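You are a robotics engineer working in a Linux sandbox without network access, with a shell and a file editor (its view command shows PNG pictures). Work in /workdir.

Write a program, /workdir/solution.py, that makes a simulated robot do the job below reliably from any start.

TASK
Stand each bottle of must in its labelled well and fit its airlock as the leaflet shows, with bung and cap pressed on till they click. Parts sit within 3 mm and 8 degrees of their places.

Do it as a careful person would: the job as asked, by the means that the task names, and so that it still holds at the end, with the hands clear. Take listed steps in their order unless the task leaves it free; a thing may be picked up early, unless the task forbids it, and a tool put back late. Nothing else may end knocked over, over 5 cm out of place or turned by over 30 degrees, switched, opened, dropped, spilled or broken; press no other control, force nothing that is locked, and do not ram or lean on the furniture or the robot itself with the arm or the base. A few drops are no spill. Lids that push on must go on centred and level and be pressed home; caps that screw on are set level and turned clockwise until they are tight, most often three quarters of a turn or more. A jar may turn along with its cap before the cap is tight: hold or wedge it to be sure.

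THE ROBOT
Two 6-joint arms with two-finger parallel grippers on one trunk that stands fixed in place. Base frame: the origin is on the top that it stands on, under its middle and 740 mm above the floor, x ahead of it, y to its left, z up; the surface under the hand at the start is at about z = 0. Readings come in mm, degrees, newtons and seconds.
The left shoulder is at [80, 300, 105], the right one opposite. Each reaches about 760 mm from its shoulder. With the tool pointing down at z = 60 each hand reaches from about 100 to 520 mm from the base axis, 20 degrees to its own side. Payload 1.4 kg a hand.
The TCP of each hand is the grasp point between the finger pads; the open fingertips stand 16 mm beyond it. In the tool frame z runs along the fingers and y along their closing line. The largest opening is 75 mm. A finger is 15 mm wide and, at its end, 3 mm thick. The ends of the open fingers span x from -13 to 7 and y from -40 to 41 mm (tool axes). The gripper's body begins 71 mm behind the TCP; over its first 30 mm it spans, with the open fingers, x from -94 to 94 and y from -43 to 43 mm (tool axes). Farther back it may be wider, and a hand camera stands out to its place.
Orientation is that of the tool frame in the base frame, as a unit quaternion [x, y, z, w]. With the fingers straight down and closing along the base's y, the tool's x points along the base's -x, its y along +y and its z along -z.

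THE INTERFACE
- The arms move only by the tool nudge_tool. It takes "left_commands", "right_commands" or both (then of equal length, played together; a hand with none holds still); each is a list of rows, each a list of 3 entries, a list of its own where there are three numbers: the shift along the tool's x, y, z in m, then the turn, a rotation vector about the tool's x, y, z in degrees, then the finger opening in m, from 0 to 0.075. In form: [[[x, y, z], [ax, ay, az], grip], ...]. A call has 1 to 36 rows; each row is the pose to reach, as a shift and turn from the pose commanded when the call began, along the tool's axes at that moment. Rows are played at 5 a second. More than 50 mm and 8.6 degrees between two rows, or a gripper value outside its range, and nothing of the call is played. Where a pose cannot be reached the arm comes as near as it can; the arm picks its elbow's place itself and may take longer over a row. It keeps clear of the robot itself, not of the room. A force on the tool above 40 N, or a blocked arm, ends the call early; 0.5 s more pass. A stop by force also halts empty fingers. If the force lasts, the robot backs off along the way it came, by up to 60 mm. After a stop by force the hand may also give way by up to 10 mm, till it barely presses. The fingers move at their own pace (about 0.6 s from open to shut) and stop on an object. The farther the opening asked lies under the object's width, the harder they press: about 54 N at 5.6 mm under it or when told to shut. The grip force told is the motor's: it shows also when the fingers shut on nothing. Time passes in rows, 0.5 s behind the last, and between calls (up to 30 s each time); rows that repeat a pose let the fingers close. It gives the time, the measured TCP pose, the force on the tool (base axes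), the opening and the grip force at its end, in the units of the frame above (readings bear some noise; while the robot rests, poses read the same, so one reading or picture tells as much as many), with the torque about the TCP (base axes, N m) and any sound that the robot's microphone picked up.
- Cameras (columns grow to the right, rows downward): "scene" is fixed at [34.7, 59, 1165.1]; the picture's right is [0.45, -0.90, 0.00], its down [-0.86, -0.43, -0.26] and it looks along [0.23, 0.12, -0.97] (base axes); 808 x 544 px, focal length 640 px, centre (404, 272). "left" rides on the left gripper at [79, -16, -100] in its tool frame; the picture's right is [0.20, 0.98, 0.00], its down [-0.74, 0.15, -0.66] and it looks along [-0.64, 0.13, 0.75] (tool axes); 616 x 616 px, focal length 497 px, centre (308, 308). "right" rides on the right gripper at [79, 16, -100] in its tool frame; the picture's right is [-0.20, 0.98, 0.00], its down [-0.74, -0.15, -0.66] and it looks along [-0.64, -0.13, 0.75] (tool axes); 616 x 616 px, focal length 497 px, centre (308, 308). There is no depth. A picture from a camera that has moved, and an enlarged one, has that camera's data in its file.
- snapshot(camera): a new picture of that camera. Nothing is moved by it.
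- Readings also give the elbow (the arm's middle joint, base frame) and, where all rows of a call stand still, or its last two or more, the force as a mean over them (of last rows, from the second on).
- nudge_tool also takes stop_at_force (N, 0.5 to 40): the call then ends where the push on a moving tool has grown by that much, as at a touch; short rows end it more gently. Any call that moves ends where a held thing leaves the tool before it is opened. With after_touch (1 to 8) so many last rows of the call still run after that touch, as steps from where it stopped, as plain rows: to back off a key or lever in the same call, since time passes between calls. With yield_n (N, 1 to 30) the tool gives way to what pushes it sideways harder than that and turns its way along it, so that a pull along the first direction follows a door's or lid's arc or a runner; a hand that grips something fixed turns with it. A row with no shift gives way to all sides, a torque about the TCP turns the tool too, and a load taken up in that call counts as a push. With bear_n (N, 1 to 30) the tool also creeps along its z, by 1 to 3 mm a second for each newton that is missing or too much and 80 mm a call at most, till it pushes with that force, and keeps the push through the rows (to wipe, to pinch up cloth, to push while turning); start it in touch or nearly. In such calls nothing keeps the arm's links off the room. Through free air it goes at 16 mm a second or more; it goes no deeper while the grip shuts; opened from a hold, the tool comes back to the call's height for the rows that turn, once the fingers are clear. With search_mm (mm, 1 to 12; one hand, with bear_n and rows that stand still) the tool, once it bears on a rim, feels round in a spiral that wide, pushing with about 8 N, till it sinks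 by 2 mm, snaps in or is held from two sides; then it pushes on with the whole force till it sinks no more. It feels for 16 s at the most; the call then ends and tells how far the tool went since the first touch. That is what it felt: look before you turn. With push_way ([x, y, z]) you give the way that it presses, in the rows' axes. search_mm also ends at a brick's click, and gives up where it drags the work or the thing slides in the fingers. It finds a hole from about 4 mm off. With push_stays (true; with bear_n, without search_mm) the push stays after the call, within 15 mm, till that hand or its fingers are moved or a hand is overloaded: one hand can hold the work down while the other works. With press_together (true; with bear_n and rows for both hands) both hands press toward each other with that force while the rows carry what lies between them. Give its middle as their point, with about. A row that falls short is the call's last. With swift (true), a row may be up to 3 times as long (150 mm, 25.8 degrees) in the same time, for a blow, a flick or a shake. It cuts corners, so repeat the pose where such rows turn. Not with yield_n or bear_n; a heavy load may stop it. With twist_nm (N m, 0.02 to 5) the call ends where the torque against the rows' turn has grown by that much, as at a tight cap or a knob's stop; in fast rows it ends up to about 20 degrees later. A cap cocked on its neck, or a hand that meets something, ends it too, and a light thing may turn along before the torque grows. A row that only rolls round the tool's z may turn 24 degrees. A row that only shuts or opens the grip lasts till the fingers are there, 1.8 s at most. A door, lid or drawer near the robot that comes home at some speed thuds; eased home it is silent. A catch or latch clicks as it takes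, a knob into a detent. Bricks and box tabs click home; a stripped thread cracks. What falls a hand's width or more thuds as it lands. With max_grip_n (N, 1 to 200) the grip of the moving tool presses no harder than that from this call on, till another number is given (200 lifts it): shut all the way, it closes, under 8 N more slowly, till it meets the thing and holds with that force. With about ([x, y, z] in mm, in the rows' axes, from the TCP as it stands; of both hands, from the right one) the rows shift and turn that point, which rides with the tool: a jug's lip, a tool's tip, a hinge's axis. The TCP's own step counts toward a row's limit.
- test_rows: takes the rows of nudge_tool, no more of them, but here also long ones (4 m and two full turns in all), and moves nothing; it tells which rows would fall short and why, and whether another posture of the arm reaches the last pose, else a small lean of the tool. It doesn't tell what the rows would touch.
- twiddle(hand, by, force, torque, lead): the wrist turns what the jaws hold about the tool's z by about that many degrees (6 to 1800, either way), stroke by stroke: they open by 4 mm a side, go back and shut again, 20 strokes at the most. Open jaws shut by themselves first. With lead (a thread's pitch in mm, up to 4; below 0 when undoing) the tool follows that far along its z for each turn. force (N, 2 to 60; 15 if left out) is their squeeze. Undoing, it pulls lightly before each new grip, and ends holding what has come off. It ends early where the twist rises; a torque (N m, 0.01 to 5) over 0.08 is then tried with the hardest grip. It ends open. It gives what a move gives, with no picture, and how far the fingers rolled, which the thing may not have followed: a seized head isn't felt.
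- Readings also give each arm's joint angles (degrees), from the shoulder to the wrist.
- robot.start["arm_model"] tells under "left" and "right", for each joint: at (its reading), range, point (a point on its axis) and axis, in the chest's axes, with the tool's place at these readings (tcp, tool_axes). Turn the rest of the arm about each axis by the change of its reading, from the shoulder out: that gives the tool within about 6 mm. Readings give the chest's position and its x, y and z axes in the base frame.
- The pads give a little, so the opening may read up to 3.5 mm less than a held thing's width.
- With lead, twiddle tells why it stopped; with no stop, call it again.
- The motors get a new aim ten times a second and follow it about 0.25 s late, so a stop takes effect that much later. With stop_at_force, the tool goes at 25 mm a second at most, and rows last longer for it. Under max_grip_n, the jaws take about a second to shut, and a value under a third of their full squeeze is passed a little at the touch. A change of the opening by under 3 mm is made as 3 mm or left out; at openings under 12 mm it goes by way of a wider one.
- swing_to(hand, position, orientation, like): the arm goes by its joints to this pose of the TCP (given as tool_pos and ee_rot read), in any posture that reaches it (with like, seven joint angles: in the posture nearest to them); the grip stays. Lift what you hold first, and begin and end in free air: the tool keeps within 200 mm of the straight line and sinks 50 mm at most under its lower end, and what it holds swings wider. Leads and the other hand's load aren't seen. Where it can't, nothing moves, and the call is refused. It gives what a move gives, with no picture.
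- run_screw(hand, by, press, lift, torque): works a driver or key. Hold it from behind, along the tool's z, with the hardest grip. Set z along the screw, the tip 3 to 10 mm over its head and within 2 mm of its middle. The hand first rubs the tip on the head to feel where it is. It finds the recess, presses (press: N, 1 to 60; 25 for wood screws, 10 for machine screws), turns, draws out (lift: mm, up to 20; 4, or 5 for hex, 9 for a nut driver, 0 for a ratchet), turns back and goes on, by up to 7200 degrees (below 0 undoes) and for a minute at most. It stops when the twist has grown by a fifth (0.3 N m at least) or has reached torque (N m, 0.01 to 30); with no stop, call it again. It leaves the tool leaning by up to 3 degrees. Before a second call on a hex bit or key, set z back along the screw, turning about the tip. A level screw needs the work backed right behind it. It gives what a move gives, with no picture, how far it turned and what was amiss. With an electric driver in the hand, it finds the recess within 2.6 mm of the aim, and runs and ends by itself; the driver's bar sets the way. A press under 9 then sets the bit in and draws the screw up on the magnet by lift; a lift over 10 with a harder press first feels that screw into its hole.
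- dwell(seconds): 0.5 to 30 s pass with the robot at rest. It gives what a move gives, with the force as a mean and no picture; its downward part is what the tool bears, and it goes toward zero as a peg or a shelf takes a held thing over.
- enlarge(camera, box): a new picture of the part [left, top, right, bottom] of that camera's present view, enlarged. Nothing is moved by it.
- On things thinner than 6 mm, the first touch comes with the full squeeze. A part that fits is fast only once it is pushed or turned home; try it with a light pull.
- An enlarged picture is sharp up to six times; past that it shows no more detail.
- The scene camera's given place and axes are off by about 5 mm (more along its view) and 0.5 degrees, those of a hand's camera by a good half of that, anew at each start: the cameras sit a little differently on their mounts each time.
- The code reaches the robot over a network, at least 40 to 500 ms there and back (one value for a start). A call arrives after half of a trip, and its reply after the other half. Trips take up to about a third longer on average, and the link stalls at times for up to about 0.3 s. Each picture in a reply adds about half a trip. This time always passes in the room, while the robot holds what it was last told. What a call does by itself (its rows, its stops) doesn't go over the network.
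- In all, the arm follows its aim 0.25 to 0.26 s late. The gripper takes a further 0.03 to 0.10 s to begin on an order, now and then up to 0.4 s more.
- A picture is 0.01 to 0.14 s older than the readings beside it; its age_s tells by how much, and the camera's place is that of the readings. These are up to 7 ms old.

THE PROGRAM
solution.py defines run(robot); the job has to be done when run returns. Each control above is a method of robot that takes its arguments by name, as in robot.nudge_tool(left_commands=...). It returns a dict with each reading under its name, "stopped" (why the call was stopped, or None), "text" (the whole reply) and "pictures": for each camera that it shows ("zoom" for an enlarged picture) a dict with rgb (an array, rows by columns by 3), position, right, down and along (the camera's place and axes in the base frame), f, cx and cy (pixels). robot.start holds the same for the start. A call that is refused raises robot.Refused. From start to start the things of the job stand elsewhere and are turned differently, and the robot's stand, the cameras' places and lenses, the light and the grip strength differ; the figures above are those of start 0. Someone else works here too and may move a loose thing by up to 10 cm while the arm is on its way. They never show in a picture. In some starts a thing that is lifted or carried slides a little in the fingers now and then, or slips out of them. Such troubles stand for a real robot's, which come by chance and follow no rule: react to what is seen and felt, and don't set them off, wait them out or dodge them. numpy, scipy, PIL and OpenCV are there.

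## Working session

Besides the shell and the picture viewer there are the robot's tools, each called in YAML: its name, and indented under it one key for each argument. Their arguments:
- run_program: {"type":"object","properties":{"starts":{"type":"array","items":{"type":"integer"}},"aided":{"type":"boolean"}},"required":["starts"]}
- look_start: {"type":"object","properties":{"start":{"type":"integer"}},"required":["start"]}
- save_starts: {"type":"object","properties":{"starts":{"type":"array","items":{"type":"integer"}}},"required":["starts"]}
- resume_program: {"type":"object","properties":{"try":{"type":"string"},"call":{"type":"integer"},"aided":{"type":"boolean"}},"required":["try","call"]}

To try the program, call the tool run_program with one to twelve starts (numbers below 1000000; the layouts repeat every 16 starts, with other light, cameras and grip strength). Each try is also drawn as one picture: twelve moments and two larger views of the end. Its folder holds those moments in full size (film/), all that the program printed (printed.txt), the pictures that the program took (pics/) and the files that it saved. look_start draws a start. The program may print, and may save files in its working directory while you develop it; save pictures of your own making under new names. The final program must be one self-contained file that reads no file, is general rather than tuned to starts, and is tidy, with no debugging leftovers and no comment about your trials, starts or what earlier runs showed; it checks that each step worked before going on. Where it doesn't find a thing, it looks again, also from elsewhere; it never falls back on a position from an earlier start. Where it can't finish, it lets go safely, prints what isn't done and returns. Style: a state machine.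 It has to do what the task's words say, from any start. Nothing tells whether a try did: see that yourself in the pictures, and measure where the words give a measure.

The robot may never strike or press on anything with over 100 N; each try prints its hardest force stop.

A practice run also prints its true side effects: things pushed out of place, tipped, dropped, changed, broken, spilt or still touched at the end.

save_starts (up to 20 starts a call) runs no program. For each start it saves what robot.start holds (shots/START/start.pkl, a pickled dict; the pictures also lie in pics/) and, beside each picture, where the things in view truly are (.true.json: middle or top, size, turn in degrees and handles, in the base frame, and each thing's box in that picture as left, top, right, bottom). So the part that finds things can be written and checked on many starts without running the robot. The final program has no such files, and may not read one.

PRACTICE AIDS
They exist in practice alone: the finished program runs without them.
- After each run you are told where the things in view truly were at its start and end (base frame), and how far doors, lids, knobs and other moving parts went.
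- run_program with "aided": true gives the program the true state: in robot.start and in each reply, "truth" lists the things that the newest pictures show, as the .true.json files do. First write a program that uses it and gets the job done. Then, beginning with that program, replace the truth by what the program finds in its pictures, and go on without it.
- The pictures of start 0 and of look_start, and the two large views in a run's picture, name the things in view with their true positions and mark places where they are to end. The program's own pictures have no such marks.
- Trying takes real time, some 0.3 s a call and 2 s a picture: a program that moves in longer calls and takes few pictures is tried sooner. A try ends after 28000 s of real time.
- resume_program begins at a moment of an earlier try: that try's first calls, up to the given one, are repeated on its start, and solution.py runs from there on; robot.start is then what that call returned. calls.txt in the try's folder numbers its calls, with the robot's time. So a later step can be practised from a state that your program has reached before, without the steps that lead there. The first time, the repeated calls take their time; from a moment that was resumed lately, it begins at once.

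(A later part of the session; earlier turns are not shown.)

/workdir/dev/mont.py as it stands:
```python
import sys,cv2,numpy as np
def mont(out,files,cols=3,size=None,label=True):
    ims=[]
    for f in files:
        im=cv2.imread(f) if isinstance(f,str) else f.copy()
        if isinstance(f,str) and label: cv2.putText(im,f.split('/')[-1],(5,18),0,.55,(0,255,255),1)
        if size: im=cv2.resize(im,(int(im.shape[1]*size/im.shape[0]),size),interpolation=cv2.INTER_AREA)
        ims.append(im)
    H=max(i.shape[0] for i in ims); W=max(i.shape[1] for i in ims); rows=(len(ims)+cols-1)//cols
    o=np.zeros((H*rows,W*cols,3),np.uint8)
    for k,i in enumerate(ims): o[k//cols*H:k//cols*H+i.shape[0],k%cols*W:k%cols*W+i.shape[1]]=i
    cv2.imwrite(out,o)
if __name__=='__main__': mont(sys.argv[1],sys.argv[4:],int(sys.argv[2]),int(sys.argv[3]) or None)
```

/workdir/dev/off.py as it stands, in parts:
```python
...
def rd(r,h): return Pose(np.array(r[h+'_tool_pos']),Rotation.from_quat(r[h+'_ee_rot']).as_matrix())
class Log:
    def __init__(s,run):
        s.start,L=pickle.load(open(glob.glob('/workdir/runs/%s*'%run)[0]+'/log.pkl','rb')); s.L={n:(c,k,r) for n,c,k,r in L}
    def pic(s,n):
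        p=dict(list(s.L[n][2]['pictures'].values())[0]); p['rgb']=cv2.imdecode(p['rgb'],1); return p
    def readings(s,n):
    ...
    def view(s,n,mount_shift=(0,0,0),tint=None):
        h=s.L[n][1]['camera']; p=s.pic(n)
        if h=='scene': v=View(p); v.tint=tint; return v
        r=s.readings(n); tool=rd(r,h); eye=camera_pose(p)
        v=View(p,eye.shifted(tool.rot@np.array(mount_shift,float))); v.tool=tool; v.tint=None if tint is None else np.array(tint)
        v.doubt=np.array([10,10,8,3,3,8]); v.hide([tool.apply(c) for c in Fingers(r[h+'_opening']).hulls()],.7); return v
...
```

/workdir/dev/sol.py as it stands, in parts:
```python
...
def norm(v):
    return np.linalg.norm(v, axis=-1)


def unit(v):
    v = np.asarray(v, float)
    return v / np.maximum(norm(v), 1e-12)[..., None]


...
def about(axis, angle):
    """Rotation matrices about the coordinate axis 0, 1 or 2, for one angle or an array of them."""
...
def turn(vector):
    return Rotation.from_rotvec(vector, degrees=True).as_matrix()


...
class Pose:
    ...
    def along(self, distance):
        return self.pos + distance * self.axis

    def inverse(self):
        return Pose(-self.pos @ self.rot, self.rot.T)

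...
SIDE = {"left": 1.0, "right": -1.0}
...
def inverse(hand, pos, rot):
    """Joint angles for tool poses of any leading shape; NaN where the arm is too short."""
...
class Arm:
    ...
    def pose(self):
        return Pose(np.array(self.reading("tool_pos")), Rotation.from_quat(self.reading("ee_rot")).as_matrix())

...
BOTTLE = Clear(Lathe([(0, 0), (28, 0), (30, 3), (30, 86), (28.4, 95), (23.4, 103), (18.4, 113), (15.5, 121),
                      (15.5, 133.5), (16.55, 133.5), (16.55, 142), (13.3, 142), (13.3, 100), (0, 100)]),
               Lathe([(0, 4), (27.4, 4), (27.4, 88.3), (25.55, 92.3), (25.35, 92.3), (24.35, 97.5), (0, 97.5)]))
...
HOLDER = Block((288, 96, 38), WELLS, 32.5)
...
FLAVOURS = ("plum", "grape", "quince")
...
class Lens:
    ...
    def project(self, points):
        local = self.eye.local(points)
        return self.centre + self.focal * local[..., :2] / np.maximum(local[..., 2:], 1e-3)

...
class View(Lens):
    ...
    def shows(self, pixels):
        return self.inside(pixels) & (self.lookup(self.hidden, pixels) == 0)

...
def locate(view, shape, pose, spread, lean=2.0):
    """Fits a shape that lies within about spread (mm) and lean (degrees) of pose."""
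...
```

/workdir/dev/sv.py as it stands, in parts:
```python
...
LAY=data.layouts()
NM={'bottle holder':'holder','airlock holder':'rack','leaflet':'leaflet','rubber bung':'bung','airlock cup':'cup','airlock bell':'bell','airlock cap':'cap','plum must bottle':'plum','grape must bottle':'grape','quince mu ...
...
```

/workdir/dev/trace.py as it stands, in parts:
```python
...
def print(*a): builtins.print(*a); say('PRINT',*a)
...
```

View /workdir/v/a.png

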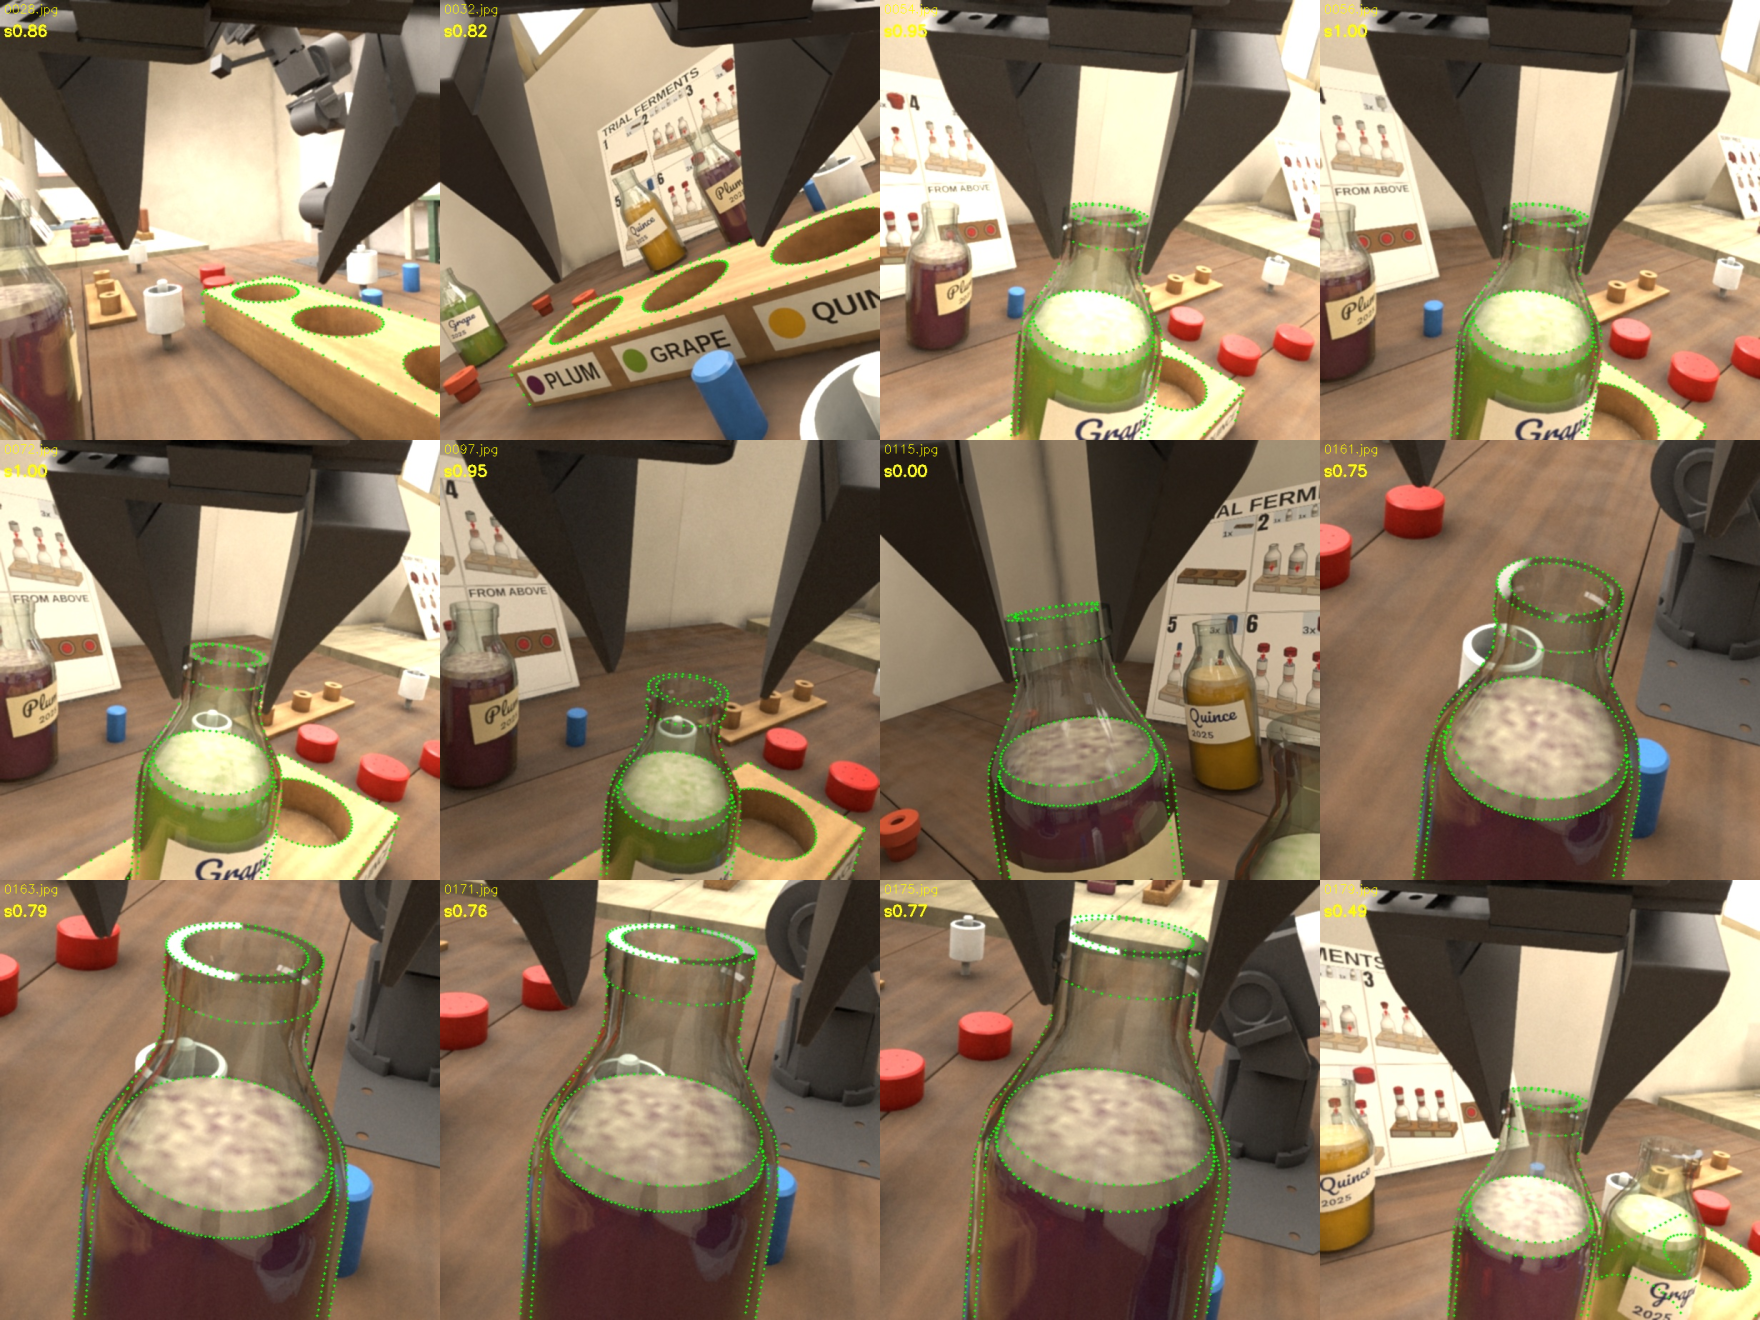

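```bash
cd /workdir; export OMP_NUM_THREADS=1 OPENBLAS_NUM_THREADS=1; python3 - <<'EOF'
s=open('dev/off.py').read()
s=s.replace("""s.L={n:(c,k,r) for n,c,k,r in L}""","""s.L={n:(c,k,r) for n,c,k,r in L}
        s.dir=glob.glob('/workdir/runs/%s*'%run)[0]; files=[f for f in sorted(glob.glob(s.dir+'/pics/*.png'),key=lambda f:int(f.split('/')[-1].split('_')[0])) if '/000_' not in f]
        s.files=dict(zip([n for n,c,k,r in L if c in('snapshot','enlarge')],files))""")
s=s.replace("p['rgb']=cv2.imdecode(p['rgb'],1); return p","p['rgb']=cv2.imdecode(p['rgb'],1) if p['rgb'] is not None else cv2.imread(s.files[n])[...,::-1].copy(); return p")
open('dev/off.py','w').write(s)
EOF
cat > dev/t14.py <<'EOF'
from off import *
L=Log(sys.argv[1]); aim={h:rd(L.start,h) for h in SIDE}; q={h:inverse(h,aim[h].pos,aim[h].rot) for h in SIDE}
a,b=int(sys.argv[2]),int(sys.argv[3])
for n,(c,k,r) in L.L.items():
    if c!='nudge_tool': continue
    h='left' if 'left_commands' in k else 'right'; rows=k[h+'_commands']
    P=[aim[h]@Pose(np.array(x[0])*1000,turn(x[1])) for x in rows]; Q=[inverse(h,p.pos,p.rot) for p in P]
    p=rd(r,h); qn=inverse(h,p.pos,p.rot)
    if a<=n<=b and len(Q)>2: print(n,len(rows),'push-start',Q[-2]-q[h],'\n     final-start',Q[-1]-q[h],' moved',qn-q[h],'\n     lag behind push',Q[-2]-qn,'miss',qn-Q[-1])
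    aim[h]=P[-1]; q[h]=qn
print(len(L.files),len(glob.glob(L.dir+'/pics/*.png')))
EOF
python3 dev/t14.py 020 55 70
```

```text
55 14 push-start [  1.52  11.05 -10.14  -7.15   2.59   0.  ] 
     final-start [ 1.17 10.32 -9.15 -6.11  1.93  0.01]  moved [ 1.12 11.21 -7.99 -3.62  1.81 -0.05] 
     lag behind push [ 0.4  -0.16 -2.15 -3.53  0.78  0.05] miss [-0.05  0.9   1.16  2.49 -0.12 -0.06]
57 5 push-start [ 0.06 -0.89 -2.22 -1.24  1.08 -0.63] 
     final-start [ 0.06 -0.89 -1.23 -2.15  0.41 -0.14]  moved [ 0.05 -0.08  0.11  0.18  0.41 -0.08] 
     lag behind push [ 0.01 -0.81 -2.33 -1.43  0.67 -0.55] miss [-0.01  0.81  1.33  2.33  0.01  0.06]
59 5 push-start [-0.42 -0.91  0.78 -4.21 -0.01 -0.6 ] 
     final-start [-0.08 -0.91 -0.23 -3.22 -0.02 -0.11]  moved [-0.11  0.08  1.13 -0.89  0.04 -0.06] 
     lag behind push [-0.31 -0.99 -0.35 -3.31 -0.05 -0.55] miss [-0.03  0.99  1.36  2.32  0.06  0.06]
61 5 push-start [-0.56 -1.75 -2.49 -1.31 -0.92 -0.63] 
     final-start [-0.22 -1.   -1.5  -2.2  -0.27 -0.15]  moved [-0.23 -0.07 -0.13  0.29 -0.46 -0.19] 
     lag behind push [-0.33 -1.68 -2.36 -1.6  -0.46 -0.44] miss [-0.01  0.93  1.37  2.49 -0.19 -0.04]
63 5 push-start [-0.57  0.01 -2.66 -1.34 -0.61 -0.71] 
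     final-start [-0.22 -0.75 -1.67 -2.36 -0.04 -0.23]  moved [-0.31  0.12 -0.53  0.5  -0.26 -0.33] 
     lag behind push [-0.27 -0.12 -2.13 -1.84 -0.35 -0.38] miss [-0.08  0.88  1.14  2.86 -0.22 -0.1 ]
65 5 push-start [ 0.52  0.04 -2.31 -3.79  0.82  0.55] 
     final-start [ 0.18 -0.71 -1.31 -2.8   0.28  0.09]  moved [ 0.13 -0.08  0.1  -0.73  0.29  0.01] 
     lag behind push [ 0.4   0.11 -2.41 -3.05  0.53  0.54] miss [-0.06  0.63  1.41  2.07  0.01 -0.08]
67 5 push-start [ 0.05  0.37 -2.67 -0.88 -0.57  0.67] 
     final-start [ 0.05 -0.43 -1.68 -1.71 -0.07  0.18]  moved [ 0.07  0.02  0.02  0.31 -0.06  0.31] 
     lag behind push [-0.02  0.35 -2.69 -1.19 -0.51  0.36] miss [0.02 0.45 1.7  2.02 0.01 0.13]
69 5 push-start [ 0.45  0.61 -2.95 -0.86  0.11  0.05] 
     final-start [ 0.11 -0.23 -1.93 -1.77  0.11  0.05]  moved [ 0.12  0.56 -0.3   0.45  0.02 -0.13] 
     lag behind push [ 0.33  0.04 -2.65 -1.31  0.09  0.17] miss [ 0.02  0.79  1.63  2.21 -0.09 -0.17]
152 155
```

```bash
cd /workdir; export OMP_NUM_THREADS=1 OPENBLAS_NUM_THREADS=1; ls runs/020_start44/pics | head -30 | tr '\n' ' '; cat > dev/t15.py <<'EOF'
from off import *
import sv
# holder and standing bottles in one hand picture: relative place against the truth
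for run,n,lay,shift in (('020',28,12,(1.39,.33,-.22)),('020',32,12,None),('014',15,12,None),('014',12,12,None),('014',18,12,None)):
    L=Log(run); v=L.view(n,(0,0,0)); T={sv.NM[u['name']]:Pose(np.array(u['centre'])*[1,1,0],about(2,u['yaw'])) for u in sv.LAY[str(lay)]}
    f=locate(v,HOLDER,T['holder'],28,3); E=f.pose@T['holder'].inverse(); print(run,n,L.L[n][1],'holder',f.support,f.sight,'eye',v.eye.pos)
    for b in FLAVOURS:
        g=E@T[b]
        if v.shows(v.project(g.along(70))):
            r=locate(v,BOTTLE,g,12,2); d=r.pose.along(70)-g.along(70); los=unit(g.along(70)-v.eye.pos)
            print('   ',b,'s%.2f v%.2f'%(r.support,r.sight),'dist %.0f'%norm(g.along(70)-v.eye.pos),'err',d,'along los %.1f'%(d@los))
EOF
python3 dev/t15.py
```

```text
000_left.json 000_left.png 000_right.json 000_right.png 000_scene.json 000_scene.png 001_left.json 001_left.png 002_right.json 002_right.png 003_scene.json 003_scene.png 004_zoom.json 004_zoom.png 005_zoom.json 005_zoom.png 006_zoom.json 006_zoom.png 007_zoom.json 007_zoom.png 008_left.json 008_left.png 011_left.json 011_left.png 014_right.json 014_right.png 016_right.json 016_right.png 019_scene.json 019_scene.png 020 28 {'camera': 'left'} holder 0.8699186991869918 0.7151162790697675 eye [468.6 180.5 139.9]
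    plum s0.68 v0.37 dist 205 err [ 1.47 -1.03  0.91] along los 0.9
020 32 {'camera': 'right'} holder 0.8951048951048951 0.8461538461538461 eye [ 101.3 -169.5  109. ]
    plum s0.78 v0.71 dist 436 err [ 3.89  1.74 -0.12] along los 4.2
    grape s0.63 v0.79 dist 596 err [1.82 4.64 0.57] along los 4.9
    quince s0.66 v1.00 dist 495 err [2.82 1.95 0.33] along los 3.4
014 15 {'camera': 'right'} holder 0.9655172413793104 0.8579881656804734 eye [ 145.8 -175.   190. ]
    quince s0.62 v1.00 dist 482 err [1.33 0.18 2.29] along los 0.4
014 12 {'camera': 'right'} holder 0.9278350515463918 0.5739644970414202 eye [219.4 -86.4 235.3]
    quince s0.71 v0.77 dist 392 err [2.96 1.19 2.56] along los 1.5
014 18 {'camera': 'right'} holder 0.9819819819819819 0.6453488372093024 eye [ 189.8 -195.9  214.4]
    plum s0.70 v0.50 dist 398 err [3.22 1.14 1.4 ] along los 2.5
```

```bash
cd /workdir; d=runs/020_start44; ls $d/map; python3 dev/mont.py v/a.png 2 900 $d/map/{0007,0020,0102,0158}.jpg
```

```text
0007.jpg
0020.jpg
0025.jpg
0038.jpg
0102.jpg
0121.jpg
0129.jpg
0137.jpg
0145.jpg
0158.jpg
0185.jpg
0195.jpg
0207.jpg
0221.jpg
0236.jpg
0260.jpg
```

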